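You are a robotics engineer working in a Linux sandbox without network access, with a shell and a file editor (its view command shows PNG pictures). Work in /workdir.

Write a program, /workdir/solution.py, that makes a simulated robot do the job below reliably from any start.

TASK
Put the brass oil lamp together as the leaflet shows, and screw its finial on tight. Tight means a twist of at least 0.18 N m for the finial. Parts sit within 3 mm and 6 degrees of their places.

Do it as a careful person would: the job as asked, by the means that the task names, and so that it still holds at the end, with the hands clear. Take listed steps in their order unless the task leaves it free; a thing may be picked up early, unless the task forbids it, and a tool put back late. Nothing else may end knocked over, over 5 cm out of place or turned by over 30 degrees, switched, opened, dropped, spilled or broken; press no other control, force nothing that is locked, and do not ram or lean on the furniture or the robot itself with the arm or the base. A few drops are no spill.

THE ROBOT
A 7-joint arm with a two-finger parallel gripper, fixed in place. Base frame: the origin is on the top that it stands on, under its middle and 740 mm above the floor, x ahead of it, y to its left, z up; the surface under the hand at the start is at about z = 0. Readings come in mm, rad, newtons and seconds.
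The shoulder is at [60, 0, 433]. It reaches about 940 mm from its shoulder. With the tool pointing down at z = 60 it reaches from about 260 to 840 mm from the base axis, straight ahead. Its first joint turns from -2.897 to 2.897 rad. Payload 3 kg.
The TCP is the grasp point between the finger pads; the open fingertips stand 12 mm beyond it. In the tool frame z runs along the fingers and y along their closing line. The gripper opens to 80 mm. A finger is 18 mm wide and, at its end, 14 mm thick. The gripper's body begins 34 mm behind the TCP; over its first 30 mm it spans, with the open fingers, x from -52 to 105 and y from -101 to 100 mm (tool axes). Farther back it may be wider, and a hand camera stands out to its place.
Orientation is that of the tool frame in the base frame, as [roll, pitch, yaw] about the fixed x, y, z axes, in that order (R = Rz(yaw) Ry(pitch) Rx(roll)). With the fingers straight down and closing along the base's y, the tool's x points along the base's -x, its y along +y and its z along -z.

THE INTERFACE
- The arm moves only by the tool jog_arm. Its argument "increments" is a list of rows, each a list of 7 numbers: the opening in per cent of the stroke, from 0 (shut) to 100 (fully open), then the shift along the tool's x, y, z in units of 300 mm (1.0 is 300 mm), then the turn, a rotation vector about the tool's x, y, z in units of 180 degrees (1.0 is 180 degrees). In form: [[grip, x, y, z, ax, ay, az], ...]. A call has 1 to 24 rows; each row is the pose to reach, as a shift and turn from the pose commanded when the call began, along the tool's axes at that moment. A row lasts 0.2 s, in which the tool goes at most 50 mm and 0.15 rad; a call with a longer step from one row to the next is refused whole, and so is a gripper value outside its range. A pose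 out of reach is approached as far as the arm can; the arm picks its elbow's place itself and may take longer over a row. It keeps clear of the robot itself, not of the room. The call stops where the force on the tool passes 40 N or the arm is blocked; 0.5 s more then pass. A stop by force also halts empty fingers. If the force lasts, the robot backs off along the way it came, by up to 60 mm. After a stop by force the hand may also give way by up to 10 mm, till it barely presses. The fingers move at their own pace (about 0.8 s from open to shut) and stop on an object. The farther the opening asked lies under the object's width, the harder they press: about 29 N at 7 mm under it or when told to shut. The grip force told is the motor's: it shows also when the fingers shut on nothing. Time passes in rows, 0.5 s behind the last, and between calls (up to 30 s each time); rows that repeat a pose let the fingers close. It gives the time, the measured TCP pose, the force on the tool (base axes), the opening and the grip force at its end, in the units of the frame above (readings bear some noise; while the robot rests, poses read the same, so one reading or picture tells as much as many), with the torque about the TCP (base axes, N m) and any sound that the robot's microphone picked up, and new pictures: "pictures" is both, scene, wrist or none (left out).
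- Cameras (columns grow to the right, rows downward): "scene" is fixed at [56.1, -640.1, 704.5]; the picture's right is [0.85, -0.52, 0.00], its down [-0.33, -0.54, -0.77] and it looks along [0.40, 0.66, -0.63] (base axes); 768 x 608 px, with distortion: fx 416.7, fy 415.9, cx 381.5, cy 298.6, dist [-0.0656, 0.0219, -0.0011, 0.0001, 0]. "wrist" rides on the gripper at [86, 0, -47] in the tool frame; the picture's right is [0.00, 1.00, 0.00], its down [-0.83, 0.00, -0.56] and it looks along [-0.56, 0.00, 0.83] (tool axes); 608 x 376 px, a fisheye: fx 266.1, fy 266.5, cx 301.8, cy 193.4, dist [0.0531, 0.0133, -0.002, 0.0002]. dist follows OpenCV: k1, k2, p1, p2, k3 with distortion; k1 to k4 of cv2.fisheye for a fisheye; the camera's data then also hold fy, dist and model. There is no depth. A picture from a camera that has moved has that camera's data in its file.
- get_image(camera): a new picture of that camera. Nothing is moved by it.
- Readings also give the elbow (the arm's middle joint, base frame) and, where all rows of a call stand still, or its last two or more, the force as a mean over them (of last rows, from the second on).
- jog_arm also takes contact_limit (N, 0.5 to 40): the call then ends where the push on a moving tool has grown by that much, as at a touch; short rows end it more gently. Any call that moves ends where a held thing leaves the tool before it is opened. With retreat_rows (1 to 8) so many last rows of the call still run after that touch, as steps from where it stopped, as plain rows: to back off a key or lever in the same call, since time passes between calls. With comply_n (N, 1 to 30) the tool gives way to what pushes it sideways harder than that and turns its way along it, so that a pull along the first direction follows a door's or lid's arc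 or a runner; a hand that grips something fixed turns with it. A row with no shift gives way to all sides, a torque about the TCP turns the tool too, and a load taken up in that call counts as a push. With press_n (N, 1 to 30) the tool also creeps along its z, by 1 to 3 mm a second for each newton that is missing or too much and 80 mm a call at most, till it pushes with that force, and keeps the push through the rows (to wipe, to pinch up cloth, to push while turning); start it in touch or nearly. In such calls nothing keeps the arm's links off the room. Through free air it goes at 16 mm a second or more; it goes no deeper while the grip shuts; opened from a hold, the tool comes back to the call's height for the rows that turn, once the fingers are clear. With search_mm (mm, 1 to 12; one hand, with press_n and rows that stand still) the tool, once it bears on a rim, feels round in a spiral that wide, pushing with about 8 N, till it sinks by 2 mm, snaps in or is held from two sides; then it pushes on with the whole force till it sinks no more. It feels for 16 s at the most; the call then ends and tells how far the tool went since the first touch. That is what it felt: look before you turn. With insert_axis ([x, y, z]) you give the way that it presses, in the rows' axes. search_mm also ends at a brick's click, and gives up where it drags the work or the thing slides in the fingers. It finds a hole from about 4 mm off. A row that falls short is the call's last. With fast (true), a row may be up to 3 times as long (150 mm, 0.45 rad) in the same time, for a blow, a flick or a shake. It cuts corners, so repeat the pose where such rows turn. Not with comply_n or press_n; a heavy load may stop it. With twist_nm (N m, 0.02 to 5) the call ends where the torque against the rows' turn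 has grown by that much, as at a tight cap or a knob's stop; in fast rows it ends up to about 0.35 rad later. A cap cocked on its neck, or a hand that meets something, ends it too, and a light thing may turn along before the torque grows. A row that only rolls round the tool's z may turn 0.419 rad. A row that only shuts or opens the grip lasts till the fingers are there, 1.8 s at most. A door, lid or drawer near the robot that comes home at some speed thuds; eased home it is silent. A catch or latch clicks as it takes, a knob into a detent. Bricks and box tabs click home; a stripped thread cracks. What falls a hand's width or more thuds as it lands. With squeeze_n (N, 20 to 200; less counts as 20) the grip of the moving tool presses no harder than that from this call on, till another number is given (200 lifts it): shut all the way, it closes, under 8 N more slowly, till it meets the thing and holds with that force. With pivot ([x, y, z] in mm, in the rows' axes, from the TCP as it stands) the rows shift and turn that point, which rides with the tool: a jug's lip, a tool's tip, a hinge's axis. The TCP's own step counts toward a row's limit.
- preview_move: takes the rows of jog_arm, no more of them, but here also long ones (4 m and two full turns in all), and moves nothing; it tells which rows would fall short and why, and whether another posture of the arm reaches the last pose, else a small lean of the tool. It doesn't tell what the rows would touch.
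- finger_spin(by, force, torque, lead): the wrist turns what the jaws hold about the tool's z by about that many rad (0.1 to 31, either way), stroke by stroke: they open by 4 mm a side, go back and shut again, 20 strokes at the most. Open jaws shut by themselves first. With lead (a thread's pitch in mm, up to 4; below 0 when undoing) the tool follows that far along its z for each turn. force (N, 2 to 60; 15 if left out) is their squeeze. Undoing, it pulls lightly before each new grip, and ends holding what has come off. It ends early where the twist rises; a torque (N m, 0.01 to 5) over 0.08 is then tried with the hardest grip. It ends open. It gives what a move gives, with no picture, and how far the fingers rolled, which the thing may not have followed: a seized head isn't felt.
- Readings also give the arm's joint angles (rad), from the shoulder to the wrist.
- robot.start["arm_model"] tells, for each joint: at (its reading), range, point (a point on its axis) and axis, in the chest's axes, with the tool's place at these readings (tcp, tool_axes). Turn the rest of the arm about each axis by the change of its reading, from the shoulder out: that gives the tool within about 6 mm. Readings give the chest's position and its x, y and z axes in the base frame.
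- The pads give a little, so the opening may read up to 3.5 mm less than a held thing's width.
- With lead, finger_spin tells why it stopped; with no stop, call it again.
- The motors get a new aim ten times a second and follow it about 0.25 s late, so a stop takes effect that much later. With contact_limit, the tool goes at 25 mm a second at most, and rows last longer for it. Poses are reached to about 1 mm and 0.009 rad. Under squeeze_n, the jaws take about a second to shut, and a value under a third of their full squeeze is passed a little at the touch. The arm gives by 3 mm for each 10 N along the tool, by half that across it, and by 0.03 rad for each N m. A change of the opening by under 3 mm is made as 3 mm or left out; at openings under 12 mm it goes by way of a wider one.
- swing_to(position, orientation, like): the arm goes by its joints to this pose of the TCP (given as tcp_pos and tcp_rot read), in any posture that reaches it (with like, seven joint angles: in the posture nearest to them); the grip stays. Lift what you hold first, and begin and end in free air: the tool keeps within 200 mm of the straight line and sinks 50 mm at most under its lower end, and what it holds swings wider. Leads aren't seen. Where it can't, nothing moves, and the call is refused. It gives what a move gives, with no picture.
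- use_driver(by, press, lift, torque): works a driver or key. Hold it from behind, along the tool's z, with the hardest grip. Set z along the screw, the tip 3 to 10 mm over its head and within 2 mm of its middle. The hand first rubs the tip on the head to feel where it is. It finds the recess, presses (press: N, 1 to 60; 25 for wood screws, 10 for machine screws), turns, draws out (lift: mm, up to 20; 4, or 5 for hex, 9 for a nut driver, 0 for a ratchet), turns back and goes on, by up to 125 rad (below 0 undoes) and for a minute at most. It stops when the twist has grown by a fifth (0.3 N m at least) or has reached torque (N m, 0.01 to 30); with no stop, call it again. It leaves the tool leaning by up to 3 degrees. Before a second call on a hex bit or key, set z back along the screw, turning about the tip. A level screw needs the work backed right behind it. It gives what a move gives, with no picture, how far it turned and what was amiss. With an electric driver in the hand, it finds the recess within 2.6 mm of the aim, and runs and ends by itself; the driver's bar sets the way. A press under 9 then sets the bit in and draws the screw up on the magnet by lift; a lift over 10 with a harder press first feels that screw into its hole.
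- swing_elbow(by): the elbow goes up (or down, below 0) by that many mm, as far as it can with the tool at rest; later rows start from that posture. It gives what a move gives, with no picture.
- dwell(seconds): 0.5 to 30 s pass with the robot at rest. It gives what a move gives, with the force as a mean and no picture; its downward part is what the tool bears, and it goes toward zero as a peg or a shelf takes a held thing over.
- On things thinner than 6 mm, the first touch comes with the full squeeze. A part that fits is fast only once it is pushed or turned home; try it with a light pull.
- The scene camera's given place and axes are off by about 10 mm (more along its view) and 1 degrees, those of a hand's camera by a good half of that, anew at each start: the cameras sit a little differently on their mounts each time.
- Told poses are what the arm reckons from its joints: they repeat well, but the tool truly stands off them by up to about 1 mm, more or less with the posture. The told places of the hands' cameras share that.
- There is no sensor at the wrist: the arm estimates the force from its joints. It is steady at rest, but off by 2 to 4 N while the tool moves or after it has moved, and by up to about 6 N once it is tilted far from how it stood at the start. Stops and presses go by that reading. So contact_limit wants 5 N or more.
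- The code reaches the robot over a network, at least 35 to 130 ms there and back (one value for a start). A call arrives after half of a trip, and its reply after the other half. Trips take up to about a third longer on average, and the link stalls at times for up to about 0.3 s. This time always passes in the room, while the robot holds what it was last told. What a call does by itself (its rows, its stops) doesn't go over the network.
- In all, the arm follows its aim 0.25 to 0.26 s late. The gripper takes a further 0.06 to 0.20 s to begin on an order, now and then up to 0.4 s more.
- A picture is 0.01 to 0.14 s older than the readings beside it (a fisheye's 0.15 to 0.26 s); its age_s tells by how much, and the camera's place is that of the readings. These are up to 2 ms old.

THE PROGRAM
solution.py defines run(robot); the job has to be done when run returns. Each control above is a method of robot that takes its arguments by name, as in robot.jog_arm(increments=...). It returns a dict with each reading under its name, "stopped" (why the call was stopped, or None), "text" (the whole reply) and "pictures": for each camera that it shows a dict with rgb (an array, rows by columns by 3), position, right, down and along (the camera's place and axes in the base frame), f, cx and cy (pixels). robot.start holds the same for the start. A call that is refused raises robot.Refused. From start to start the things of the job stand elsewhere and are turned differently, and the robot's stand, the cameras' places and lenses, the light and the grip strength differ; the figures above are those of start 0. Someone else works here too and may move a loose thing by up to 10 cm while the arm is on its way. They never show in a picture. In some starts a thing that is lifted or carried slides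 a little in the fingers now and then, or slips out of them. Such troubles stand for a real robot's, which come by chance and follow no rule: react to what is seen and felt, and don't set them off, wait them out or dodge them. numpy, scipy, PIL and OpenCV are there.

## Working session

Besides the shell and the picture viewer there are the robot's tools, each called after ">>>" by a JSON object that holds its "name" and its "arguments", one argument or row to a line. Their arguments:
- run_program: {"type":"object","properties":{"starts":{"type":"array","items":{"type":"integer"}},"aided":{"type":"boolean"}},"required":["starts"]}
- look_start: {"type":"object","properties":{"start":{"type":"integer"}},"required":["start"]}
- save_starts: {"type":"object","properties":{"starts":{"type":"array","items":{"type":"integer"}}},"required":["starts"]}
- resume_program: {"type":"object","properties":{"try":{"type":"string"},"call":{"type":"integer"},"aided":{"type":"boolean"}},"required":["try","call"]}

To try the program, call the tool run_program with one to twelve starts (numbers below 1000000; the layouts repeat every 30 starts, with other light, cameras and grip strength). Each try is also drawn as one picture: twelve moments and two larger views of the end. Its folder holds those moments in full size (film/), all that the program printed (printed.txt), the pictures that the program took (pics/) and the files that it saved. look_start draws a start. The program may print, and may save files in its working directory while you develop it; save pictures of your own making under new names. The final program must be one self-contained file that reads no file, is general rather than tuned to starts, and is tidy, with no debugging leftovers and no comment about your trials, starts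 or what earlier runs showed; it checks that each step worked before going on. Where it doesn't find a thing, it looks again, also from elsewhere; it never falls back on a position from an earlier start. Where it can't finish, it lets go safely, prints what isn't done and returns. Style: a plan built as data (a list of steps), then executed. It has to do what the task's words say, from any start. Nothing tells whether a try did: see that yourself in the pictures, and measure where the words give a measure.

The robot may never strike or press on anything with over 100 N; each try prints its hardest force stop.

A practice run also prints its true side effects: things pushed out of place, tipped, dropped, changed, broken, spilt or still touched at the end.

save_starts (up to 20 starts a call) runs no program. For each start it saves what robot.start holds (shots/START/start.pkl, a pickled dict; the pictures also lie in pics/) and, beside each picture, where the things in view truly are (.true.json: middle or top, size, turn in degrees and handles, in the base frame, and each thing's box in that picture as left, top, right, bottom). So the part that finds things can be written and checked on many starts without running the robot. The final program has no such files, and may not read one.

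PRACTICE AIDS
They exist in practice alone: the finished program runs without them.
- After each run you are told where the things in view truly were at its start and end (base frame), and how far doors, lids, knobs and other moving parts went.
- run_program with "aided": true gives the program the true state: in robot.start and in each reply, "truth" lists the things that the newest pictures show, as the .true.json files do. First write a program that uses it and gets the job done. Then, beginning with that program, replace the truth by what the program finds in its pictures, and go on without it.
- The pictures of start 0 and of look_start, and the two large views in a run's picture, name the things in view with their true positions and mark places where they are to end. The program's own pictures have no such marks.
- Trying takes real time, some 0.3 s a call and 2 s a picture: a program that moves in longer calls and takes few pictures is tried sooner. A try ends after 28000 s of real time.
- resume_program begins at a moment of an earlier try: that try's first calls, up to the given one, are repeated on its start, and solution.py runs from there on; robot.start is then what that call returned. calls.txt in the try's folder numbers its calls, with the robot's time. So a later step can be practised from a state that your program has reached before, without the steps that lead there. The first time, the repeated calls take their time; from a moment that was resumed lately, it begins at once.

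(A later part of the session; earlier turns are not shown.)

```bash
cd /workdir; cat src/g_job.py
```

```text
# ---------------------------------------------------------------- grips

AZIMUTHS = np.radians(np.arange(0, 360, 10))
TILTS = (-0.52, -0.4, -0.25, -0.12, 0.0, 0.2, 0.4, 0.6, 0.75, 0.9)
TILT_RANGE = (-0.55, 0.93)
SEARCH_SPOTS = [(0, 330), (0.6, 330), (1.2, 330), (0.8, 560), (0.3, 620), (-0.3, 620), (-0.8, 560),
                (-1.2, 330), (-0.6, 330)]


def tip_depth(tilt):
    """How far the fingers' lowest corner lies under the TCP."""
    return 12 * np.cos(tilt) + 9 * abs(np.sin(tilt))


def upright_grip(body, azimuth, tilt):
    back = max(0.0, 12 * np.sin(tilt) - 9 * np.cos(tilt))
    return Pose(body.base + (body.part.toe + tip_depth(tilt)) * UP - back * heading(azimuth), hand_down(azimuth, tilt))


def threading_grips(body):
    """(pose, cost) of the grips that lean the hand out of the rod's way, or that let it spin the finial."""
    tilts = {0.0: 0.0} if body.part is FINIAL else {0.72: 0.0, 0.85: 0.07}
    return [(upright_grip(body, azimuth, tilt), cost) for azimuth in AZIMUTHS for tilt, cost in tilts.items()]


def lying_grip(place, azimuth, tilt):
    return Pose(place, hand_down(azimuth, tilt)).at_height(max(place[2], tip_depth(tilt) + 2))


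def moving_grips(body):
    """(pose, cost) of the grips to move a body by; those by which it can be stood up cost the least."""
    if body.is_upright:
        return [(upright_grip(body, azimuth, tilt), 0.0) for azimuth in AZIMUTHS for tilt in (-0.45, 0.0, 0.45)]
    lean, toward = np.arccos(np.clip(body.axis[2], -1, 1)), np.arctan2(body.axis[1], body.axis[0])
    belly = body.base + body.part.belly * body.axis
    grips = []
    for azimuth in toward + AZIMUTHS[::1 if lean < 3 else 3]:
        turn = np.copysign(lean, np.cos(azimuth - toward))
        askew = abs(np.sin(azimuth - toward) * np.sin(lean))
        for tilt in TILTS if askew < 0.55 else ():
            left = abs(tilt + turn - np.clip(tilt + turn, *TILT_RANGE))
            along = np.clip(tip_depth(0.9) + 2.5 - body.part.belly, 0, 7) if left < 0.8 else 2.0
            place = belly + along * np.sin(lean) * heading(toward)
            grips.append((lying_grip(place, azimuth, tilt), min(left, 0.7 + 0.05 * left) + 1.5 * askew))
    return grips


def endwise_grips(body):
    """(pose, cost) of the grips that take a lying body by its two ends."""
    toward = np.arctan2(body.axis[1], body.axis[0])
    return [(lying_grip(body.middle, toward + turn, tilt), abs(np.cos(turn)))
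            for turn in np.radians([-100, -90, -80, 80, 90, 100]) for tilt in TILTS if abs(body.axis[2]) < 0.6]


def approaches(body, grips, obstacles):
    """(poses, cost) of the ways to each grip, with two stops to look from, by which the body can be taken away."""
    points = body.spheres()
    least = min(0.0, room_left(points, obstacles))
    options = []
    for grip, cost in grips:
        for way, extra in ((-grip.R[:, 2], 0.0), (UP, 0.01), (unit(3 * UP - grip.R[:, 2]), 0.05)):
            swept = np.vstack([points + np.r_[length * way, 0] for length in range(10, 121, 10)])
            if room_left(swept, obstacles) >= least:
                options += [([grip.shifted(length * way), grip.shifted(40 * way), grip], cost + extra + more)
                            for length, more in ((120, 0.0), (50, 0.15))]
    return options


def upright_tilt(held):
    """The hand's tilt at which the held part stands upright."""
    return np.arctan2(held.axis[0], -held.axis[2])


def setting_tilt(held):
    """The hand's tilt at which to set a part down: as upright as can be, but a finial that would topple on its side."""
    upright = upright_tilt(held)
    tilt = np.clip(upright, *TILT_RANGE)
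    if held.part is FINIAL and hand_down(0.0, tilt)[2] @ held.axis < np.cos(0.45):
        return np.clip(upright - np.copysign(1.61, upright), *TILT_RANGE)
    return tilt


def upright_at(held, R, base):
    """The tool's pose, turned about as R, in which the held part stands upright at base."""
    R = spin(np.cross(R @ held.axis, UP)) @ R
    return Pose(base - R @ held.base, R)


def rod_room(held):
    """How far the rod can pass through the held part before it comes close to the hand or the camera."""
    lengths = np.arange(0, 150.0)
    x, _, z = (held.base + lengths[:, None] * held.axis).T
    return lengths[np.argmax(((z < -31) & (x < 24)) | (z < 0.38 * x - 88) | (x > 70))]


# ---------------------------------------------------------------- the job

class Job:
    """The arm, what it knows of the table, and what it holds (in the tool's frame)."""

    def __init__(self, robot):
        self.arm = Arm(robot)
        self.world = World(robot.start["pictures"]["wrist"], self.arm.pose)
        self.bearing = work_bearing(View(robot.start["pictures"]["scene"]), self.arm.pose.p)
        self.held, self.held_width = None, 0.0
        self.way_out, self.visited = None, []
        self.last_seen = {}
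        self.twists_felt, self.wrenched = 0, False

    # -------- getting about

    def hand(self):
        return hand_spheres(self.arm.gap, self.held)

    def look(self):
        view = self.world.view(self.arm.picture(), self.arm.pose, self.arm.gap)
        self.check_hold()
        self.world.take_in(view, self.held)
        self.last_seen |= {part: thing.body.base for part, thing in self.world.named.items()}
        return view

    def check_hold(self):
        if self.held is not None and self.arm.gap < self.held_width - 6:
            part = self.held.part
            self.release()
            raise Failure(f"the {part.name} slipped out of the fingers")

    def move(self, goal, step=20.0, **options):
        arrived = self.arm.line(goal, step, **options)
        self.check_hold()
        return arrived

    def leave(self):
        """Goes back the way by which the hand came in among things."""
        if self.way_out is not None:
            self.move(Pose(self.way_out.p, self.arm.pose.R), 20 if self.held is None else 12)
            if np.linalg.norm(self.arm.pose.p - self.way_out.p) > 12:
                raise Failure("the hand does not get clear")
            self.way_out = None

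    def travel(self, goal):
        for q in route(self.arm.joints, goal, self.hand(), self.world.obstacles()):
            arrived = self.arm.swing(q)
            self.check_hold()
            if not arrived:
                raise Failure("the arm does not get where it should")

    def visit(self, options, without=None):
        """Goes to the first pose of the best (poses, cost) option that is in reach and clear; gives its poses.

        Options like those that were already tried in this step come later.
        """
        self.leave()
        options = [(poses, cost + 0.3 * sum(map(poses[-1].is_like, self.visited))) for poses, cost in options]
        for station in stations(options, self.hand(), self.world.obstacles(without), self.arm.joints)[:10:3]:
            self.visited.append(station.poses[-1])
            with suppress(OutOfReach):
                self.travel(station.q)
                if len(station.poses) == 1 or self.arm.reaches(station.poses[1:]):
                    return station.poses
        raise OutOfReach("no pose for it is in reach and clear")

    def camera_over(self, spot, R, height):
        return Pose(spot - R @ self.world.mount.p, R).at_height(height)

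    def look_down_on(self, spot, height, turn=0.0):
        """Looks from straight over a spot; turn is how far the camera should stand from the arm's side."""
        azimuth = bearing_of(spot) + np.pi + turn
        self.visit([([self.camera_over(spot, hand_down(azimuth + more, tilt), height)], 0.3 * more ** 2 - 0.1 * tilt)
                    for more in np.arange(-0.9, 1.0, 0.3) for tilt in (-0.2, 0.1, 0.3, 0.5)])
        return self.look()

    # -------- finding things

    def survey(self):
        """Looks over the table from high up, further round each time till the foot and the leaflet are seen."""
        arm, world = self.arm, self.world
        arm.line(arm.pose.at_height(400))
        sweep = np.array([-0.7, 0, 0.7]) * (1 if bearing_of(arm.pose.p) < self.bearing else -1)
        for turns in (sweep, [1.4, 0.35, -0.35, -1.4]):
            for bearing in self.bearing + np.array(turns):
                pose = Pose(SHOULDER + 400 * heading(bearing), hand_down(bearing + np.pi, 0.25)).at_height(400)
                with suppress(OutOfReach):
                    self.visit([([pose], 0.0)])
                    world.views.append(self.look())
            if FOOT in world.named:
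                world.calibrate()
                if world.find_leaflet(self.bearing):
                    return

    def is_surveyed(self):
        return FOOT in self.world.named and bool(self.world.walls)

    def calibrate(self):
        """Looks down on the rod from three sides, to learn how the camera sits on the hand."""
        world, views = self.world, []
        for turn in (-1.5, 0.0, 1.5):
            with suppress(OutOfReach):
                views.append(self.look_down_on(self.find(FOOT).base, 245, turn))
                world.views.append(views[-1])
        self.find(FOOT)
        world.calibrate()
        tip = self.find(FOOT).base + ROD.height * UP
        tips = [(view, pixel) for view in views if (pixel := view.round_spot(tip, UP, TIP, 6)) is not None]
        if len(tips) >= 2 and world.calibrate(tips) < 0.6:
            world.lamp = self.find(FOOT).base
            world.remove(FOOT)
            self.search(lambda: len(world.named) == len(world.rests))

    def is_calibrated(self):
        return self.world.lamp is not None

    def search(self, found, first=()):
        """Looks down on one spot of the table after the other, till found() is true."""
        spots = [SHOULDER + reach * heading(self.bearing + turn) for turn, reach in SEARCH_SPOTS]
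        for spot in [*first, *spots]:
            if found():
                return
            with suppress(OutOfReach):
                self.look_down_on(spot, 260)

    def find(self, part):
        """Where a part is on the table; it is looked for if that is not known."""
        world = self.world
        if part not in world.named:
            world.expect_anyhow(part)
            self.search(lambda: part in world.named, [self.last_seen[part]] if part in self.last_seen else [])
        if part not in world.named:
            raise Failure(f"the {part.name} is nowhere to be seen")
        return world.named[part].body

    # -------- picking up and putting down

    def take(self, part, grips, width):
        """Picks a part up by one of grips(body), unless it is no longer where and as it had been seen."""
        arm, world = self.arm, self.world
        body = self.find(part)
        arm.set_opening(width + part.play)
        poses = self.visit(approaches(body, grips(body), world.obstacles(part)), part)
        self.way_out = poses[0]
        for stop in range(2):
            view = self.look()
            seen = world.named[part].body if part in world.named else None
            if seen is None or np.linalg.norm(seen.middle - body.middle) > 10 or seen.axis @ body.axis < 0.95:
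                return self.leave()
            if close := world.refine(view, seen):
                poses, body = [pose.shifted(close.middle - body.middle) for pose in poses], close
            if not is_clear(poses[stop:], self.hand(), world.obstacles(part), -2.0):
                return self.leave()
            if not (self.move(poses[1]) if stop == 0 else self.move(poses[2], 5, contact_limit=8)):
                raise Failure(f"the fingers met something on their way to the {part.name}")

        arm.set_opening(0, squeeze_n=60)
        gripped = world.refine(world.view(arm.picture(), arm.pose, arm.gap), body) or body
        if abs(arm.gap - width + 0.6) > 2.5 or np.linalg.norm(gripped.middle - body.middle) > 4:
            arm.set_opening(width + part.play)
            raise Failure(f"the fingers did not close on the {part.name} as they should")
        self.held, self.held_width = gripped.seen_from(arm.pose), width
        world.remove(part)
        self.leave()

    def release(self):
        part = self.held.part
        self.last_seen[part] = self.held.carried_by(self.arm.pose).base
        self.held = None
        self.world.expect_anyhow(part)
        self.arm.set_opening(self.held_width + part.play)

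    def feel_out(self, view):
        """Measures anew how the held part sits in the fingers."""
        body, unhidden = self.held.carried_by(view.tool), view.unhidden(self.world.bodies())
        found = fit_close(view, unhidden, body, ASKEW)
        if found is None or found.axis @ body.axis > np.cos(0.09):
            found = fit_close(view, unhidden, body, IN_HAND) or body
        self.held = found.seen_from(view.tool)

    def is_handy(self, station):
        """Whether the held part, if set down at this station, is easy to pick up again."""
        part, body = self.held.part, self.held.carried_by(station.poses[1])
        if body.axis[2] > np.cos(part.tipping):
            body = Body(part, body.middle * [1, 1, 0])
            grips = threading_grips(body)[::9]
        else:
            grips = sorted(moving_grips(body), key=lambda grip: grip[1])[:2]
        obstacles = self.world.obstacles()
        found = stations(approaches(body, grips, obstacles), hand_spheres(part.width + part.play), obstacles, station.q)
        return bool(found) and found[0].cost < 0.45

    def put_down(self):
        """Sets the held part on a free spot from which it is easy to pick up again."""
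        arm, world, hand = self.arm, self.world, self.hand()
        tilt = setting_tilt(self.held)
        height = 1.5 - (hand[:, :3] @ hand_down(0.0, tilt)[2] - hand[:, 3]).min()
        spots = [SHOULDER * [1, 1, 0] + reach * heading(self.bearing + turn)
                 for reach in (340, 400, 460, 520) for turn in np.arange(-1.2, 1.21, 0.15)]
        spots = sorted(filter(world.is_free, spots), key=lambda spot: np.linalg.norm(spot - arm.pose.p))[:8]
        turns = [hand_down(azimuth, tilt) for azimuth in AZIMUTHS[::3]]
        downs = [Pose(spot - R @ self.held.middle, R).at_height(height) for spot in spots for R in turns]
        found = stations([([down.shifted(50 * UP), down, down.shifted(-60 * down.R[:, 2])],
                           np.linalg.norm(down.p - arm.pose.p) / 3000) for down in downs],
                         hand, world.obstacles(), arm.joints)
        best = list(islice(filter(self.is_handy, found), 4)) or found[:4]
        _, down, self.way_out = self.visit([(station.poses, 0.0) for station in best])
        self.move(down.shifted(16 * UP), 10)
        if self.move(down.shifted(4 * UP), 2, contact_limit=9):
            self.move(down.shifted(-2.5 * UP), 0.8, contact_limit=5)
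        self.release()
        self.leave()
        self.look()

    def fetch(self, part):
        """Gets a part into the hand, upright; it is first stood up or moved if it cannot be gripped so."""
        if self.held is not None:
            self.put_down()
        for _ in range(8):
            if not self.find(part).is_upright:
                self.stand_up(part)
                continue
            try:
                self.take(part, threading_grips, part.width)
            except OutOfReach:
                self.stand_up(part)
            if self.held is not None:
                return
        raise Failure(f"the {part.name} could not be picked up")

    def stand_up(self, part):
        try:
            self.take(part, moving_grips, part.width)
        except OutOfReach:
            self.take(part, endwise_grips, part.height)
        if self.held is not None:
            self.put_down()

    # -------- at the lamp

    def over_rod(self, R, height):
        return upright_at(self.held, R, self.world.lamp + height * UP)

    def held_height(self):
        return self.held.carried_by(self.arm.pose).base[2]

    def lowest_on_rod(self):
        seat = seat_of(self.held.part)
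        return seat if self.held.part is FINIAL else max(seat + 0.5, ROD.height - rod_room(self.held))

    def sight(self):
        """Holds the camera straight over the rod, to measure its tip and the held part; gives the hand's axes."""
        world = self.world
        for _ in range(4):
            tilt, points = upright_tilt(self.held), self.held.points()
            past = next(t for t in tilt - np.arange(0, 3, 0.05)
                        if ((points - world.mount.p) @ hand_down(0.0, t)[0]).max() < -9)
            height = ROD.height + 22 - (points @ hand_down(0.0, past)[2]).min()
            levels = (ROD.height + 22, self.lowest_on_rod())
            poses = self.visit([([self.camera_over(world.lamp, hand_down(azimuth, past), height),
                                  *(self.over_rod(hand_down(azimuth, tilt), level) for level in levels)], 0.0)
                                for azimuth in AZIMUTHS], FOOT)
            lamp, view = world.lamp, self.look()
            self.feel_out(view)
            tip = view.round_spot(lamp + ROD.height * UP, UP, TIP, 7)
            if tip is not None and np.array_equal(lamp, world.lamp):
                world.lamp = view.on_level(tip, ROD.height) * [1, 1, 0]
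                if abs(upright_tilt(self.held) - tilt) < 0.08:
                    return poses[1].R
        raise Failure("the tip of the rod is not seen")

    def enter(self):
        """Brings the held part's bore over the rod's tip."""
        part = self.held.part
        for _ in range(3):
            R = self.sight()
            if abs(self.held.axis[1]) > 0.15 or (part is FINIAL and abs(upright_tilt(self.held)) > 0.15):
                raise Failure(f"the {part.name} sits askew in the fingers")
            self.way_out = self.over_rod(R, ROD.height + 22)
            self.move(self.way_out, 10)
            self.move(self.over_rod(R, ROD.height + 4), 5)
            if part is not FINIAL:
                self.move(self.over_rod(R, ROD.height - 7), 1.0, contact_limit=6)
            if self.held_height() > ROD.height - 5:
                self.arm.feel_for_hole()
                self.check_hold()
            aside = self.held.carried_by(self.arm.pose).base - self.world.lamp
            if aside[2] < ROD.height - 3 and np.hypot(*aside[:2]) < 5:
                self.way_out = self.way_out.shifted(aside * [1, 1, 0])
                return
            self.leave()
        raise Failure(f"the {part.name} does not go onto the rod")

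    def thread(self, part):
        """Slides a part down the rod as far as the hand can go with it, and lets it go."""
        self.fetch(part)
        self.enter()
        for _ in range(2):
            if self.move(self.arm.pose.shifted((self.lowest_on_rod() - self.held_height()) * UP), 5, contact_limit=8):
                break
        if self.held_height() > ROD.height - 15:
            raise Failure(f"the {part.name} does not slide down the rod")
        self.release()

    def start_thread(self, part):
        self.fetch(part)
        self.enter()
        self.held = None
        self.world.expect_anyhow(part)
        self.arm.turn_in(6.0, part.width + part.play)

    def screw_tight(self, part):
        """Spins the finial down till the wrist has felt the twist twice, and then works it home with a hard grip."""
        arm, opening = self.arm, part.width + part.play
        seated = Body(part, self.world.lamp + seat_of(part) * UP)
        arm.set_opening(opening)
        self.way_out, grip = self.visit([([grip.shifted(50 * UP), grip], cost)
                                         for grip, cost in threading_grips(seated)], FOOT)
        self.move(grip.shifted(25 * UP), 10)
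        if not self.move(grip.shifted(4.0 * (self.twists_felt == 0) * UP), 4, contact_limit=8):
            raise Failure(f"the fingers met something on their way to the {part.name}")
        for _ in range(5):
            self.twists_felt += arm.turn_in(14.0, opening)
            if self.twists_felt >= 2:
                self.wrenched = arm.wrench(grip.p, opening)
                return
            arm.line(Pose(grip.p, arm.pose.R).at_height(max(grip.p[2], arm.pose.p[2])), 3)

    def sits_at(self, part, lowest, highest):
        """Looks from the side, and from other sides if need be, whether a part sits this far over its seat."""
        world = self.world
        if self.held is not None or part in world.named:
            return False
        middle = world.lamp + (seat_of(part) + part.height / 2) * UP
        options = []
        for azimuth in AZIMUTHS[::2]:
            R, camera = hand_down(azimuth, -0.35), middle + 190 * heading(azimuth) + 75 * UP
            behind = np.c_[middle + np.linspace(0.2, 2.5, 12)[:, None] * (middle - camera), np.zeros(12)]
            options.append(([Pose(camera - R @ world.mount.p, R)], 0.1 * (room_left(behind, world.walls[:1]) < 0)))
        self.arm.set_opening(80)
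        for _ in range(3):
            self.visit(options)
            error = world.height_error(self.look(), part)
            if part in world.named:
                return False
            if error is not None and lowest <= error <= highest:
                world.remove(part)
                return True
        return False

    def is_seated(self, part):
        seated = self.sits_at(part, -5, 6)
        self.world.stacked += [part] * seated
        return seated

    def is_on_thread(self, part):
        on_thread = self.sits_at(part, -5, 11)
        self.world.stacked += [part] * on_thread
        return on_thread

    def is_tight(self, part):
        return self.wrenched and self.sits_at(part, -5, 5)

    def let_go(self):
        """Leaves the hand empty and clear, as far as that can be done."""
        self.arm.calls_left = 80
        for act in (self.leave, lambda: self.held is None or self.put_down(), self.leave):
            with suppress(Failure, GiveUp):
                act()


def bearing_of(point):
    return np.arctan2(point[1], point[0] - SHOULDER[0])


def work_bearing(scene, fallback):
    """The way from the shoulder to the brass that the fixed camera shows on the table."""
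    places = [scene.on_level(blob.edge.mean(axis=0), 10) for blob in scene.blobs if blob.on_table.mean() > 0.6]
    return bearing_of(np.mean([p for p in places if np.linalg.norm(p - SHOULDER) < 1000] or [fallback], axis=0))


# ---------------------------------------------------------------- the plan

class Step(NamedTuple):
    text: str
    action: Callable
    check: Callable
    arguments: tuple = ()


PLAN = [
    Step("find the lamp's foot and the leaflet", Job.survey, Job.is_surveyed),
    Step("measure the camera and find the parts", Job.calibrate, Job.is_calibrated),
    *(Step(f"put the {part.name} on the rod", Job.thread, Job.is_seated, (part,)) for part in STACK),
    Step("start the finial on its thread", Job.start_thread, Job.is_on_thread, (FINIAL,)),
    Step("screw the finial tight", Job.screw_tight, Job.is_tight, (FINIAL,)),
]
ATTEMPTS = 6


def carry_out(job, step):
    job.visited.clear()
    for _ in range(ATTEMPTS):
        try:
            step.action(job, *step.arguments)
        except Failure as failure:
            print(f"{step.text}: {failure}")
        with suppress(Failure):
            job.leave()
            if step.check(job, *step.arguments):
                return
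    raise GiveUp(f"it did not work in {ATTEMPTS} attempts")


def run(robot):
    job = Job(robot)
    for number, step in enumerate(PLAN):
        try:
            carry_out(job, step)
        except GiveUp as reason:
            job.let_go()
            print(f"Stopped, as {reason}. Not done: " + "; ".join(rest.text for rest in PLAN[number:]))
            return
    print("The lamp is put together and its finial is tight.")
```

```bash
cd /workdir; cat src/f_world.py; cat dev_tail.py; cat tr.sh; cat tmp/show.py; ls runs | tail -20
```

```text
# ---------------------------------------------------------------- knowing the table

class Sighting:
    """The outline of one thing in one view."""

    def __init__(self, view, edge):
        self.view, self.edge, self.fits = view, thinned(edge, 60), {}

    def fit(self, rest):
        if rest not in self.fits:
            self.fits[rest] = fit_rest(self.view, self.edge, rest)
        return self.fits[rest]


class Thing:
    """Something of brass on the table, known by its sightings."""

    def __init__(self):
        self.sightings, self.body, self.rest = [], None, None

    def cost(self, rest):
        return sum(sighting.fit(rest).cost for sighting in self.sightings[-7:])

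    def take_as(self, rest):
        self.rest = rest
        self.body = self.sightings[-1].fit(rest).body


class World:
    """What the wrist camera has shown: its own mount, the loose parts, the lamp and the leaflet."""

    def __init__(self, picture, tool):
        camera = View(picture).camera
        self.mount = self.told_mount = Pose(tool.R.T @ (camera.p - tool.p), tool.R.T @ camera.R)
        self.views, self.things, self.named, self.walls = [], [], {}, []
        self.rests = {part: part.rests[:1] for part in [FOOT] + STACK} | {FINIAL: FINIAL.rests}
        self.lamp, self.stacked = None, []

    def view(self, picture, tool, opening):
        view = View(picture, tool, opening)
        view.mount_at(self.mount)
        return view

    def lamp_bodies(self):
        if self.lamp is None:
            return []
        return [Body(ROD, self.lamp)] + [Body(p, self.lamp + seat_of(p) * UP) for p in [FOOT] + self.stacked]

    def bodies(self, without=None):
        """All that is known to stand on the table, but for one part (FOOT: the whole lamp)."""
        loose = [thing.body for thing in self.things if thing is not self.named.get(without)]
        return loose + ([] if without is FOOT else self.lamp_bodies())

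    def obstacles(self, without=None):
        loose = [thing.body for thing in self.things if thing is not self.named.get(without)]
        posts = [post for body in loose for post in body.posts(3.0)]
        if without is not FOOT and self.lamp is not None:
            posts += [Post(self.lamp[:2], 45, 22, 3.0), Post(self.lamp[:2], 5, ROD.height, 10.0)]
            posts += [post for body in self.lamp_bodies()[1:] for post in body.posts(6.0)]
        return [TABLE] + STAND + self.walls + posts

    def is_free(self, spot):
        """Whether there is bare table round a spot, with room for the hand over it."""
        if room_left(np.array([[*spot[:2], 30, 50], [*spot[:2], 100, 110]]), self.obstacles()[1:]) < 0:
            return False
        ring = np.vstack([circle(spot, UP, radius, 12) for radius in (30, 70)])
        return np.any([view.lookup(view.green, view.project(ring)) for view in self.views], axis=0).all()

    def take_in(self, view, held=None):
        """Notes the things that a view shows whole, and forgets those in whose place it shows the table."""
        in_hand = [] if held is None else [held.carried_by(view.tool)]
        if self.lamp is not None:
            self.follow_lamp(view, view.unhidden(self.bodies(FOOT) + in_hand))
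        unhidden = view.unhidden(self.lamp_bodies() + in_hand)
        self.things = [thing for thing in self.things if bare_share(view, thing.body, unhidden) < 0.6]
        rests = [rest for rests in self.rests.values() for rest in rests]
        for blob in view.blobs:
            if blob.on_table.mean() > 0.7 and view.lookup(unhidden, blob.edge).mean() > 0.85:
                self.note(Sighting(view, blob.edge[blob.on_table]), rests)
        self.name_things()

    def note(self, sighting, rests):
        """Adds a sighting to the thing at its place, if one of these rests explains it."""
        view = sighting.view
        place = view.on_level(sighting.edge.mean(axis=0), 10)
        if not rests or view.distance_to(place) > min(700, 2.2 * view.camera.p[2]):
            return
        rest = min(rests, key=lambda rest: sighting.fit(rest).cost)
        body, cost = sighting.fit(rest)
        if cost < 0:
            thing = next((t for t in self.things if np.linalg.norm(t.body.middle - body.middle) < 22), None)
            if thing is None:
                self.things.append(thing := Thing())
            thing.sightings.append(sighting)
            thing.take_as(rest)

    def refine(self, view, body):
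        """A body on the table as a close view shows it; None if the view is too flat or does not bear it out."""
        if unit(view.camera.p - body.middle)[2] < 0.45:
            return None
        return fit_close(view, view.unhidden(self.bodies(body.part)), body, ON_TABLE)

    def expect_anyhow(self, part):
        """From now on the part may be on the table in any of its rests."""
        self.rests[part] = part.rests

    def remove(self, part):
        """The part is no longer on the table."""
        self.things = [thing for thing in self.things if thing is not self.named.get(part)]
        self.named.pop(part, None)
        self.rests.pop(part, None)

    def follow_lamp(self, view, unhidden):
        """Finds the lamp anew if the view shows the table in a part of its place."""
        if bare_share(view, Body(FOOT, self.lamp), unhidden) < 0.08:
            return
        line = np.arange(-120, 121, 3.0)
        places = self.lamp + np.stack([*np.meshgrid(line, line), np.zeros((len(line),) * 2)], axis=-1).reshape(-1, 1, 3)
        inner, outer = (view.project(places + circle(z * UP, UP, r, 24)) for z, r in ((5, 56), (0, 65)))
        green, brass = view.green & unhidden, view.brass & unhidden
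        scores = (view.lookup(brass, inner) * 1.0 - 2 * view.lookup(green, inner) + view.lookup(green, outer)).mean(axis=1)
        best = places[scores > scores.max() - 0.03, 0].mean(axis=0)
        if scores.max() > 0.9 and np.linalg.norm(best - self.lamp) > 5:
            self.lamp = best

    def height_error(self, view, part):
        """How far over its seat a view from the side shows the part on the rod; None if it does not."""
        unhidden = view.unhidden([body for body in self.bodies() if body.part not in (ROD, part)])
        evidence = np.where(view.brass, 1.0, np.where(view.green, -1.0, -0.5)) * unhidden
        seated = Body(part, self.lamp + seat_of(part) * UP)
        errors = np.r_[np.arange(-6, 12, 0.5), np.arange(12, ROD.height - seat_of(part), 2.0)]
        shapes = (view.silhouette([seated.shifted(error * UP)]) & unhidden for error in errors)
        scores, areas = np.array([(evidence[shape].sum(), shape.sum()) for shape in shapes]).T
        best = np.argmax(scores)
        view.dbg = (errors[best], scores[best], areas[best])
        return errors[best] if scores[best] > max(40, 0.5 * areas[best]) else None

    def name_things(self):
        """Shares out the parts among the things, so that all sightings are best explained."""
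        parts = list(self.rests)
        best = [[min(self.rests[part], key=thing.cost) for part in parts] for thing in self.things]
        costs = np.array([[thing.cost(rest) for rest in rests] for thing, rests in zip(self.things, best)])
        self.named = {}
        for row, column in zip(*linear_sum_assignment(np.minimum(costs, 0).reshape(len(best), len(parts)))):
            if costs[row, column] < 0:
                self.things[row].take_as(best[row][column])
                self.named[parts[column]] = self.things[row]

    def calibrate(self, tips=()):
        """Finds the camera's mount with which the views agree best on where things are; gives their spread (pixels).

        tips: (view, pixel) where the rod's tip was seen.
        """
        things = list(self.named.values())
        marks = [(s.view, k, thing.rest.height, s.view.project(s.fit(thing.rest).body.middle))
                 for k, thing in enumerate(things) for s in thing.sightings if s.fit(thing.rest).cost < 0]
        marks += [(view, things.index(self.named[FOOT]), ROD.height, pixel) for view, pixel in tips] * 2

        def mount(numbers):
            return Pose(self.told_mount.p + numbers[:3], self.told_mount.R @ spin(numbers[3:6] / 500))

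        def misfit(numbers):
            places = numbers[6:].reshape(-1, 2)
            for view in self.views:
                view.mount_at(mount(numbers))
            errors = [view.project(np.r_[places[k], height]) - pixel for view, k, height, pixel in marks]
            return np.r_[np.ravel(errors), numbers[:6] / 15]

        guess = np.r_[np.zeros(6), np.ravel([thing.body.middle[:2] for thing in things])]
        for scale in (3.0, 0.4):
            result = least_squares(misfit, guess, loss="soft_l1", f_scale=scale, max_nfev=40)
            guess = result.x
        self.mount = mount(result.x)
        self.things, spread = [], np.median(np.abs(misfit(result.x)))
        for view in self.views:
            self.take_in(view)
        return spread

    def find_leaflet(self, bearing):
        """Finds the leaflet by its paper against the table; tells whether it is there."""
        inside = [(a, t) for a in np.linspace(-198, 198, 9) for t in (12, 60, 150)]
        inside += [(a, t) for a in (-198, 198) for t in (30, 90, 120)]
        outside = [(a, -12) for a in np.linspace(-198, 198, 17)]
        outside += [(a, t) for a in (-222, 222) for t in range(0, 121, 20)]
        across, along = np.array(inside + outside).T
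        signs = np.r_[np.ones(len(inside)), -np.ones(len(outside))]
        behind, height = np.where(along > 0, 0.451, 1.0) * along, 0.892 * along.clip(0)
        maps = [cv2.GaussianBlur((v.paper * 1.0 - v.green) * v.unhidden(), (0, 0), 4) for v in self.views]

        def scores(places):
            x, y, facing = places.T[..., None]
            c, s = np.cos(facing), np.sin(facing)
            points = np.stack([x - behind * c - across * s, y - behind * s + across * c, height + 0 * x], axis=-1)
            return np.mean([v.lookup(m, v.project(points)) for v, m in zip(self.views, maps)], axis=0) @ signs

        places = np.array([(*(SHOULDER + r * heading(b))[:2], b + np.pi + turn) for r in range(340, 800, 25)
                           for b in bearing + np.arange(-1.3, 1.3, 0.06) for turn in np.arange(-1.2, 1.21, 0.12)])
        steps = np.stack(np.meshgrid(*[np.linspace(-1, 1, 5)] * 3), axis=-1).reshape(-1, 3) * [24, 24, 0.12]
        for scale in (1, 0.5, 0.25, 0.12, 0):
            leaders = places[np.argsort(-scores(places))[:8]]
            places = (leaders[:, None] + scale * steps).reshape(-1, 3)
        if scores(leaders)[0] > 0.2 * len(signs):
            self.walls = leaflet_blocks(*leaders[0])
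        return bool(self.walls)


# ================= dev
import pickle, time, sys, traceback
np.set_printoptions(suppress=True, linewidth=200, precision=1)
LOG=[];T0=time.time();JOB=[None];TR={}
TN={'bell piece':BELL,'vase piece':VASE,'disc piece':DISC,'spool piece':SPOOL,'large oil dish':LARGE_DISH,'ball piece':BALL,'small oil dish':SMALL_DISH,'cone piece':CONE,'finial':FINIAL,'lamp foot':FOOT}
OUT=open('trace.txt','w')
def say(*x):
    r=JOB[0].arm.reply;print('%6.1f'%r['time'],*x,file=OUT,flush=True)
def _stack(): return '>'.join(f.name for f in traceback.extract_stack()[:-2] if hasattr(Job,f.name) and f.name not in('look',))
_call=Arm.call
def call(s,control,**k):
    if time.time()-T0>4500: raise SystemExit('wall time')
    try: r=_call(s,control,**k)
    except Failure as e: say('  ! refused',e);raise
    for t in r.get('truth') or []:
        if t['name'] in TN: TR[TN[t['name']]]=t
    if r.get('pictures'):
        j=JOB[0];tag=_stack();LOG.append((tag,r,dict(held=None if j.held is None else (j.held.part.name,j.held.base,j.held.axis),lamp=j.world.lamp,mount=tuple(j.world.mount),stacked=[p.name for p in j.world.stacked])));say('  pic',len(LOG)-1,tag,'tcp',np.array(r['tcp_pos']),'gap',r['finger_gap'])
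    if r['stopped'] or r.get('heard') or control=='finger_spin': say('  !',control,_stack(),'tcp',np.array(r['tcp_pos']),'gap',r['finger_gap'],'F',r['contact_force'],(r['stopped'] or '')[:110],r.get('heard') or '',r.get('fingers rolled',''))
    if control in('jog_arm','swing_to','finger_spin') and JOB[0] and JOB[0].world.walls:
        c=room_left(arm_spheres(s.joints),JOB[0].world.obstacles())
        if c<-3: say('  ! arm room %.0f'%c,_stack(),s.joints)
    return r
Arm.call=call
def err(b):
    t=TR.get(b.part);return '' if t is None else 'err %s tilt %s'%(b.middle-t['centre'],t['tilt'])
_fc=fit_close
def fit_close(view,unhidden,body,slack):
    c=_fc(view,unhidden,body,slack)
    if c is None: say('    close',body.part.name,False,'n %d bore %d res %.2f'%view.dbg)
    else: say('    close',body.part.name,'moved',c.middle-body.middle,'lean %.0f'%np.degrees(np.arccos(min(1,c.axis@body.axis))),'n %d bore %d res %.2f'%view.dbg,err(c))
    return c
_he=World.height_error
def he(s,view,part):
    e=_he(s,view,part);say('    height',part.name,e,np.array(view.dbg),TR.get(part,{}).get('centre'));return e
World.height_error=he
def wrapm(name,after=None):
    f=getattr(Job,name)
    def g(s,*a,**k):
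        try: r=f(s,*a,**k)
        except (Failure,GiveUp) as e: say('  X',name,type(e).__name__,e);raise
        if after: say(name,*after(s,r,*a))
        return r
    setattr(Job,name,g)
wrapm('take',lambda s,r,p,g,w:(p.name,g.__name__,s.held is not None,'q',s.arm.joints,'tilt %.2f'%np.arcsin(s.arm.pose.R[2,0]),'gap',s.arm.gap,'N',s.arm.reply['finger_force']))
wrapm('sight',lambda s,r:('lamp',s.world.lamp,(s.world.lamp-TR[FOOT]['centre'])[:2] if TR else '','q',s.arm.joints))
wrapm('enter',lambda s,r:(s.held.carried_by(s.arm.pose).base-s.world.lamp,))
wrapm('sits_at',lambda s,r,p,*a:(p.name,r,'real %.0f'%(time.time()-T0),'q',s.arm.joints))
wrapm('put_down',lambda s,r:([(p.name,t.body.middle,t.body.axis) for p,t in s.world.named.items() if len(s.world.rests[p])>1],))
wrapm('search',lambda s,r,*a:([p.name for p in s.world.named],));wrapm('visit');wrapm('check_hold');wrapm('travel')
_wc=World.calibrate
def wc(s,tips=()):
    r=_wc(s,tips);say('calibrate',s.mount.p-s.told_mount.p,'spread %.2f'%r,'tips',len(tips),'things',len(s.things),'named',len(s.named));return r
World.calibrate=wc
_so=Arm.set_opening
def so(s,o,**k):
    f=s.reply['finger_force'];_so(s,o,**k)
    if TR and o and _stack().startswith('screw') and s.pose.p[2]<225 and FINIAL in TR:
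        s.picture();say('  yaw',TR[FINIAL]['yaw'],TR[FOOT]['yaw'],'N',f,'q7',s.joints[6])
Arm.set_opening=so
_sw=Arm.swing
def sw(s,q,*a):
    r=_sw(s,q,*a)
    if not r or np.abs(s.joints-q).max()>0.15: say('  ! swing off',r,q,s.joints)
    return r
Arm.swing=sw
_det=detour
def detour(*a):
    r=_det(*a);say('  ! detour',len(r));return r
_re=Arm.reaches
def rea(s,p):
    r=_re(s,p)
    if not r:
        try: t=s.robot.preview_move(increments=s.rows(p))['text']
        except Exception as e: t=str(e)
        say('  ! preview',_stack(),s.joints,t[:300].replace(chr(10),' '))
    return r
Arm.reaches=rea
_init=Job.__init__
def init(s,robot): _init(s,robot);JOB[0]=s
Job.__init__=init
_run=run
def run(robot):
    try: _run(robot)
    finally: pickle.dump(LOG,open('log.pkl','wb'))
# usage: tr.sh run  -> compact trace
grep -v "  pic " /workdir/runs/$1/trace.txt | awk '!/    close/ || /False/ || /lean [1-9]/' | cut -c1-${2:-190}
import sys; sys.path.insert(0,'/workdir')
from vt import *
log=load(sys.argv[1]);part=PARTS[sys.argv[2]];ims=[]
for t in map(float,sys.argv[3:]):
    e=min(log,key=lambda e:abs(e[1]['time']-t));v,held,lamp,T=state(e);B=[]
    if part in T:
        c=T[part];a=np.sin(np.radians(c['tilt']))*heading(np.radians(c['yaw']))+np.cos(np.radians(c['tilt']))*UP
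        B=[Body(part,np.array(c['centre'])-a*part.height/2,a)]
    im=draw(v,1,B);cv2.putText(im,'%.0f'%e[1]['time'],(5,20),0,.7,(0,255,255),2);ims.append(im)
ims+=[0*ims[0]]*(len(ims)%2)
cv2.imwrite('tmp/m.png',np.vstack([np.hstack(ims[i:i+2]) for i in range(0,len(ims),2)]))
029_start22
030_start10
030_start11
030_start18
030_start2
030_start26
030_start6
031_start2
032_start15
032_start16
032_start17
032_start19
032_start20
032_start21
032_start23
032_start24
032_start25
032_start27
032_start28
032_start29
```

```bash
cd /workdir; cat src/a_head.py src/b_body.py src/c_parts.py
```

```text
from bisect import insort
from contextlib import suppress
from functools import cached_property
from itertools import islice, pairwise, takewhile
from typing import Callable, NamedTuple

import cv2
import numpy as np
from scipy import ndimage
from scipy.optimize import least_squares, linear_sum_assignment
from scipy.spatial import ConvexHull
from scipy.spatial.transform import Rotation


# ---------------------------------------------------------------- geometry

UP = np.array([0.0, 0.0, 1.0])


def unit(v):
    return v / np.linalg.norm(v, axis=-1, keepdims=True)


def heading(angle):
    return np.array([np.cos(angle), np.sin(angle), 0.0])


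def square_to(axis):
    """Two unit vectors square to an axis and to each other."""
    u = unit(np.cross(axis, [0.6, 0.48, 0.64] if abs(axis @ [0.6, 0.48, 0.64]) < 0.9 else UP))
    return u, np.cross(axis, u)


def spin(vector):
    return Rotation.from_rotvec(vector).as_matrix()


def rotvec(matrix):
    return Rotation.from_matrix(matrix).as_rotvec()


def wrap(angle):
    return (angle + np.pi) % (2 * np.pi) - np.pi


def hand_down(azimuth, tilt=0.0):
    """Tool axes with the camera toward azimuth; a tilt over 0 raises the camera."""
    x = heading(azimuth)
    return np.column_stack([x, np.cross(-UP, x), -UP]) @ spin([0, tilt, 0])


class Pose(NamedTuple):
    p: np.ndarray
    R: np.ndarray

    def shifted(self, shift):
        return Pose(self.p + shift, self.R)

    def at_height(self, z):
        return Pose(np.array([self.p[0], self.p[1], z]), self.R)

    def rolled(self, angle):
        return Pose(self.p, self.R @ spin([0, 0, angle]))

    def is_like(self, other, shift=70.0, turn=0.6):
        return np.linalg.norm(self.p - other.p) < shift and np.linalg.norm(rotvec(self.R.T @ other.R)) < turn

    def between(self, other, step, turn_step):
        """Evenly spaced poses after this one, up to the other."""
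        shift, turn = other.p - self.p, rotvec(self.R.T @ other.R)
        n = max(1, int(np.ceil(max(np.linalg.norm(shift) / step, np.linalg.norm(turn) / turn_step))))
        return [Pose(self.p + shift * k / n, self.R @ spin(turn * k / n)) for k in range(1, n + 1)]


# ---------------------------------------------------------------- the arm's model

SHOULDER = np.array([60.0, 0.0, 433.0])
LINKS = [(0, 0, 0), (0, 0, -1), (0, 316, 1), (82.5, 0, 1), (-82.5, 384, -1), (0, 0, 1), (88, 0, 1)]
JOINT_SIGN = np.array([1, 1, 1, -1, 1, -1, 1])
JOINT_ZERO = np.array([0, 0, 0, 0, 0, np.pi, np.pi])
JOINT_LOW = np.array([-2.86, -1.72, -2.86, 0.52, -2.86, -0.57, -3.64])
JOINT_HIGH = np.array([2.86, 1.72, 2.86, 3.01, 2.86, 3.12, 2.07])
JOINT_SPARE = np.array([0.2, 0.2, 0.2, 0.08, 0.2, 0.2, 0.2])
TOOL_LENGTH = 207.1


def link_frames(q):
    """The frames of the seven links and of the tool, as 4 x 4 matrices."""
    frame = np.eye(4)
    frame[:3, 3] = SHOULDER
    frames = []
    for (a, d, quarter), angle in zip(LINKS, JOINT_SIGN * q + JOINT_ZERO):
        c, s, flat = np.cos(angle), np.sin(angle), 1 - abs(quarter)
        frame = frame @ np.array([[c, -s, 0, a],
                                  [s * flat, c * flat, -quarter, -d * quarter],
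                                  [s * quarter, c * quarter, flat, d * flat],
                                  [0, 0, 0, 1]])
        frames.append(frame)
    tool = frame.copy()
    tool[:3, 3] += TOOL_LENGTH * frame[:3, 2]
    return np.array(frames + [tool])


def tool_pose(q):
    frame = link_frames(q)[7]
    return Pose(frame[:3, 3], frame[:3, :3])


def solve_joints(pose, q):
    """Joint angles near q for a pose, kept off their limits; None if there are none."""
    q = np.array(q, float)
    for k in range(24):
        frames = link_frames(q)
        p, R = frames[7, :3, 3], frames[7, :3, :3]
        error = np.r_[(pose.p - p) / 300, rotvec(pose.R @ R.T)]
        axes = frames[:7, :3, 2] * JOINT_SIGN[:, None]
        jacobian = np.hstack([np.cross(axes, p - frames[:7, :3, 3]) / 300, axes]).T
        left, gains, right = np.linalg.svd(jacobian)
        push = np.clip(q, JOINT_LOW + JOINT_SPARE, JOINT_HIGH - JOINT_SPARE) - q
        idle = right[6]
        slide = np.clip(idle @ push / (idle ** 2 @ (push != 0) + 0.01), -0.25, 0.25) if k < 16 else 0.0
        if np.abs(error).max() < 2e-3 and abs(slide) < 0.02:
            return q if np.all((q > JOINT_LOW + 0.06) & (q < JOINT_HIGH - 0.06)) else None
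        step = right[:6].T @ (left.T @ error * gains / (gains ** 2 + 1e-4))
        q += step * min(1.0, 0.4 / max(np.abs(step).max(), 1e-9)) + slide * idle
    return None


def postures(pose):
    """Joint angles for a pose: with the elbow up, with it out to either side, and with the wrist turned over."""
    wrist = pose.p - TOOL_LENGTH * pose.R[:, 2] - SHOULDER
    bearing = np.clip(np.arctan2(wrist[1], wrist[0]), -2.6, 2.6)
    azimuth = np.arctan2(pose.R[1, 1], pose.R[0, 1]) + np.pi / 2
    high = wrist[2] > -80 and np.linalg.norm(wrist) < 400
    elbow = np.array([-1.0, -0.6, 1.1, 2.9, 0.9, 0.7, -0.6] if high else [0.8, 0.7, -0.8, 2.6, 1.5, 0.1, -1.5])
    turned = np.array([0, 0.7, 0, 2.2, 2.6, 0.1, -2.6])
    mirror = np.array([-1, 1, -1, 1, -1, 1, -1])
    for seed in ([0, 0.7, 0, 2.2, 0, 0.1, 0], elbow, elbow * mirror, turned, turned * mirror):
        roll = wrap(bearing + np.pi - azimuth + seed[6] + 0.79) - 0.79
        q = solve_joints(pose, [bearing + seed[0], *seed[1:6], roll])
        if q is not None:
            yield q


def strain(q):
    """How close a posture comes to the joints' limits; 0 is well inside them."""
    return np.sum(np.maximum(0.65 - np.minimum(q - JOINT_LOW, JOINT_HIGH - q), 0) ** 2)


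def box_points(x, y, z, spacing=14.0):
    """Points on the faces of a box, as spheres without a radius."""
    lines = [np.linspace(a, b, int(np.ceil((b - a) / spacing)) + 1) for a, b in (x, y, z)]
    grid = np.stack(np.meshgrid(*lines), -1).reshape(-1, 3)
    outer = np.any((grid == grid.min(0)) | (grid == grid.max(0)), axis=1)
    return np.c_[grid[outer], np.zeros(outer.sum())]


HAND = np.vstack([
    box_points((-21, 21), (-102, 102), (-76, -35)),
    box_points((-32, 32), (-104, 104), (-110, -76)),
    box_points((-53, -31), (-17, 17), (-84, -45)),
    box_points((-32, 32), (-90, -40), (-138, -108)),
    [(93, y, -67, 18) for y in (-6, 6)],
    [(x, 0, -105 + 0.38 * x, 9) for x in (35, 48, 61, 74)],
    [(0, 0, z, 47) for z in (-140, -170, -200, -230)],
])
ARM_SPHERES = {
    2: [(0, 0, -100, 62), (60, 50, 0, 65)],
    3: [(0, 0, 50, 62), (-82, 95, 0, 62)],
    4: [(0, 0, 0, 56), (0, 45, 0, 56), (0, 80, 0, 54), (0, 75, -60, 45), (0, 60, -120, 48),
        (0, 25, -175, 56), (0, 0, -230, 60)],
    5: [(45, 0, 0, 52)],
}


def finger_points(gap):
    finger = np.vstack([box_points((-9, 9), (gap / 2, gap / 2 + 14), (-6, 12), 7.0),
                        box_points((-10, 10), (gap / 2 + 6, gap / 2 + 26), (-35, -12), 10.0)])
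    return np.vstack([finger, finger * [1, -1, 1, 1]])


def placed(spheres, R, p):
    spheres = np.asarray(spheres, float)
    return np.c_[spheres[:, :3] @ R.T + p, spheres[:, 3]]


def arm_spheres(q):
    frames = link_frames(q)
    return np.vstack([placed(s, frames[k, :3, :3], frames[k, :3, 3]) for k, s in ARM_SPHERES.items()])


# ---------------------------------------------------------------- obstacles

class Post(NamedTuple):
    """An upright cylinder that the robot keeps a margin from."""
    xy: tuple
    radius: float
    top: float
    margin: float
    bottom: float = -50.0

    def distance(self, points):
        out = np.hypot(*(points[:, :2] - self.xy).T) - self.radius
        over = np.maximum(points[:, 2] - self.top, self.bottom - points[:, 2])
        return np.where((out > 0) & (over > 0), np.hypot(out, over), np.maximum(out, over))


class Block(NamedTuple):
    """A convex body, given by its faces, that the robot keeps a margin from."""
    normals: np.ndarray
    offsets: np.ndarray
    margin: float

    def distance(self, points):
        return (points @ self.normals.T - self.offsets).max(axis=1)


def room_left(spheres, obstacles):
    """The least distance beyond the margins; below 0 is too close."""
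    return min((o.distance(spheres[:, :3]) - spheres[:, 3]).min() - o.margin for o in obstacles)


STAND = [
    Block(np.vstack([np.eye(3), -np.eye(3)]), np.array([152, 222, 100, 200, 122, -68]), 5.0),
    Post((0, 0), 95, 70, 5.0),
    Post(SHOULDER[:2], 72, 300, 10.0, bottom=100),
    Post((0, 0), 105, 190, 10.0, bottom=100),
    Post(SHOULDER[:2], 105, 480, 10.0, bottom=300),
    Post((-165, 185), 45, 2000, 25.0),
]


# ---------------------------------------------------------------- the lamp's parts

class Part:
    """A turned part. outline: (height, radius) corners from its bottom to its top.

    width is what the fingers close on, play how much wider they open round it,
    and toe how far over its bottom their tips may reach.
    """

    def __init__(self, name, outline, width=0.0, toe=1.5):
        self.name, self.width, self.toe = name, width, toe
        self.outline = np.array(outline, float)
        self.height, self.radius = self.outline.max(axis=0)
        self.play = 12 if width < 2 * self.radius else 16
        self.belly = self.outline[self.outline[:, 1] == self.radius, 0].mean()
        heights = np.linspace(0, self.height, 100)
        self.balance = np.average(heights, weights=np.interp(heights, *self.outline.T) ** 2)
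        self.tipping = np.arctan2(self.outline[0, 1], self.balance)

    @cached_property
    def rests(self):
        """The ways in which it can rest on the table, upright first."""
        centre = np.array([self.balance, 0])
        corners = np.vstack([self.outline, self.outline * [1, -1]])
        corners = corners[ConvexHull(corners).vertices]
        rests = []
        for a, b in zip(corners, np.roll(corners, -1, axis=0)):
            along = unit(b - a)
            down = np.array([along[1], -along[0]])
            if down[1] >= 0 and a @ along < centre @ along < b @ along and np.linalg.norm(b - a) > 2:
                rests.append(Rest(self, np.arccos(-down[0]), (a - [self.height / 2, 0]) @ down))
        even = np.allclose(self.outline, self.outline[::-1] * [-1, 1] + [self.height, 0])
        return sorted((rest for rest in rests if rest.lean < 1.6 or not even), key=lambda rest: rest.lean)


class Rest(NamedTuple):
    """A way of resting: the lean of the part's axis from upright, and the height of its middle."""
    part: Part
    lean: float
    height: float

    def at(self, x, y, azimuth=0.0):
        axis = np.sin(self.lean) * heading(azimuth) + np.cos(self.lean) * UP
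        return Body(self.part, np.array([x, y, self.height]) - axis * self.part.height / 2, axis)


FOOT = Part("foot", [(0, 60), (5, 60), (11.3, 51.2), (32, 20)])
BELL = Part("bell", [(0, 20), (6, 20), (13, 12.3), (18, 10.5)], 40)
VASE = Part("vase", [(0, 12), (8, 18), (11.5, 18), (23, 11), (30, 10)], 36)
DISC = Part("disc", [(0, 23), (6.5, 23), (10.5, 14), (12, 5)], 46)
SPOOL = Part("spool", [(0, 12), (2.5, 12), (5, 8), (19, 8), (21.5, 12), (24, 12)], 24)
LARGE_DISH = Part("large dish", [(0, 23), (11.3, 52), (15, 52), (15, 11), (26, 11)], 22, toe=10.5)
BALL = Part("ball", [(0, 9.8), (8.5, 15), (11.5, 15), (20, 9.8)], 30)
SMALL_DISH = Part("small dish", [(0, 15), (7.4, 36), (10.5, 36), (10.5, 11), (22, 11)], 22, toe=12)
CONE = Part("cone", [(0, 11), (6, 15), (12, 15)], 30)
FINIAL = Part("finial", [(0, 10), (3, 10), (7, 13.5), (16.5, 13.5), (37, 2.7), (44, 1.3)], 27, toe=6)
STACK = [BELL, VASE, DISC, SPOOL, LARGE_DISH, BALL, SMALL_DISH, CONE]
ROD = Part("rod", [(0, 2.5), (207, 2.5)])
BORE = 3.5
TIP = 2.35


def seat_of(part):
    """The height of a part's bottom on the finished lamp."""
    order = [FOOT] + STACK + [FINIAL]
    return sum(lower.height for lower in order[:order.index(part)])


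class Body(NamedTuple):
    """A part at a place: the middle of its bottom face, and its axis."""
    part: Part
    base: np.ndarray
    axis: np.ndarray = UP

    @property
    def middle(self):
        return self.base + self.axis * self.part.height / 2

    @property
    def top(self):
        return self.base + self.axis * self.part.height

    @property
    def is_upright(self):
        return self.axis[2] > 0.99

    def shifted(self, shift):
        return Body(self.part, self.base + shift, self.axis)

    def seen_from(self, pose):
        return Body(self.part, pose.R.T @ (self.base - pose.p), pose.R.T @ self.axis)

    def carried_by(self, pose):
        return Body(self.part, pose.R @ self.base + pose.p, pose.R @ self.axis)

    def rings(self, count):
        """Points round each corner of the outline."""
        u, v = square_to(self.axis)
        angles = np.linspace(0, 2 * np.pi, count, endpoint=False)[:, None]
        heights, radii = self.part.outline.T[..., None, None]
        return self.base + heights * self.axis + radii * (np.cos(angles) * u + np.sin(angles) * v)

    def slices(self):
        """Convex pieces, as points, that make up the body; they are short, for a lens that bends lines."""
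        rings = self.rings(24)
        for a, b in zip(rings, rings[1:]):
            steps = np.linspace(a, b, int(np.linalg.norm(a[0] - b[0]) / 40) + 2)
            yield from map(np.vstack, zip(steps, steps[1:]))

    def points(self):
        return self.rings(16).reshape(-1, 3)

    def spheres(self):
        return np.pad(self.points(), ((0, 0), (0, 1)))

    def posts(self, margin):
        """Upright cylinders that hold the body: its wide part and what stands over that."""
        points = self.points()
        spread = np.hypot(*(points - self.middle)[:, :2].T)
        shoulder = points[spread > 0.7 * spread.max(), 2].max()
        over = spread[points[:, 2] >= shoulder + 1]
        posts = [Post(self.middle[:2], spread.max(), shoulder, margin, points[:, 2].min())]
        return posts + [Post(self.middle[:2], over.max() + 3, points[:, 2].max(), margin, shoulder)] if len(over) else posts


def leaflet_blocks(x, y, facing):
    """The slanted leaflet, whose lower edge has its middle at x, y, and the wall that runs about level with it."""
    edge, back = np.array([x, y, 0.0]), -heading(facing)
    side, slope = np.cross(UP, back), unit(134 * UP - 265 * back)
    normals = np.array([slope, side, -side, UP, back, -back])
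    walls = [heading(facing + turn)[None] for turn in (-0.12, 0.12)]
    return [Block(normals, normals @ edge + [0, 210, 210, 265, 193, 0], 14.0),
            *(Block(normal, normal @ (edge + 232 * back), 12.0) for normal in walls)]
```

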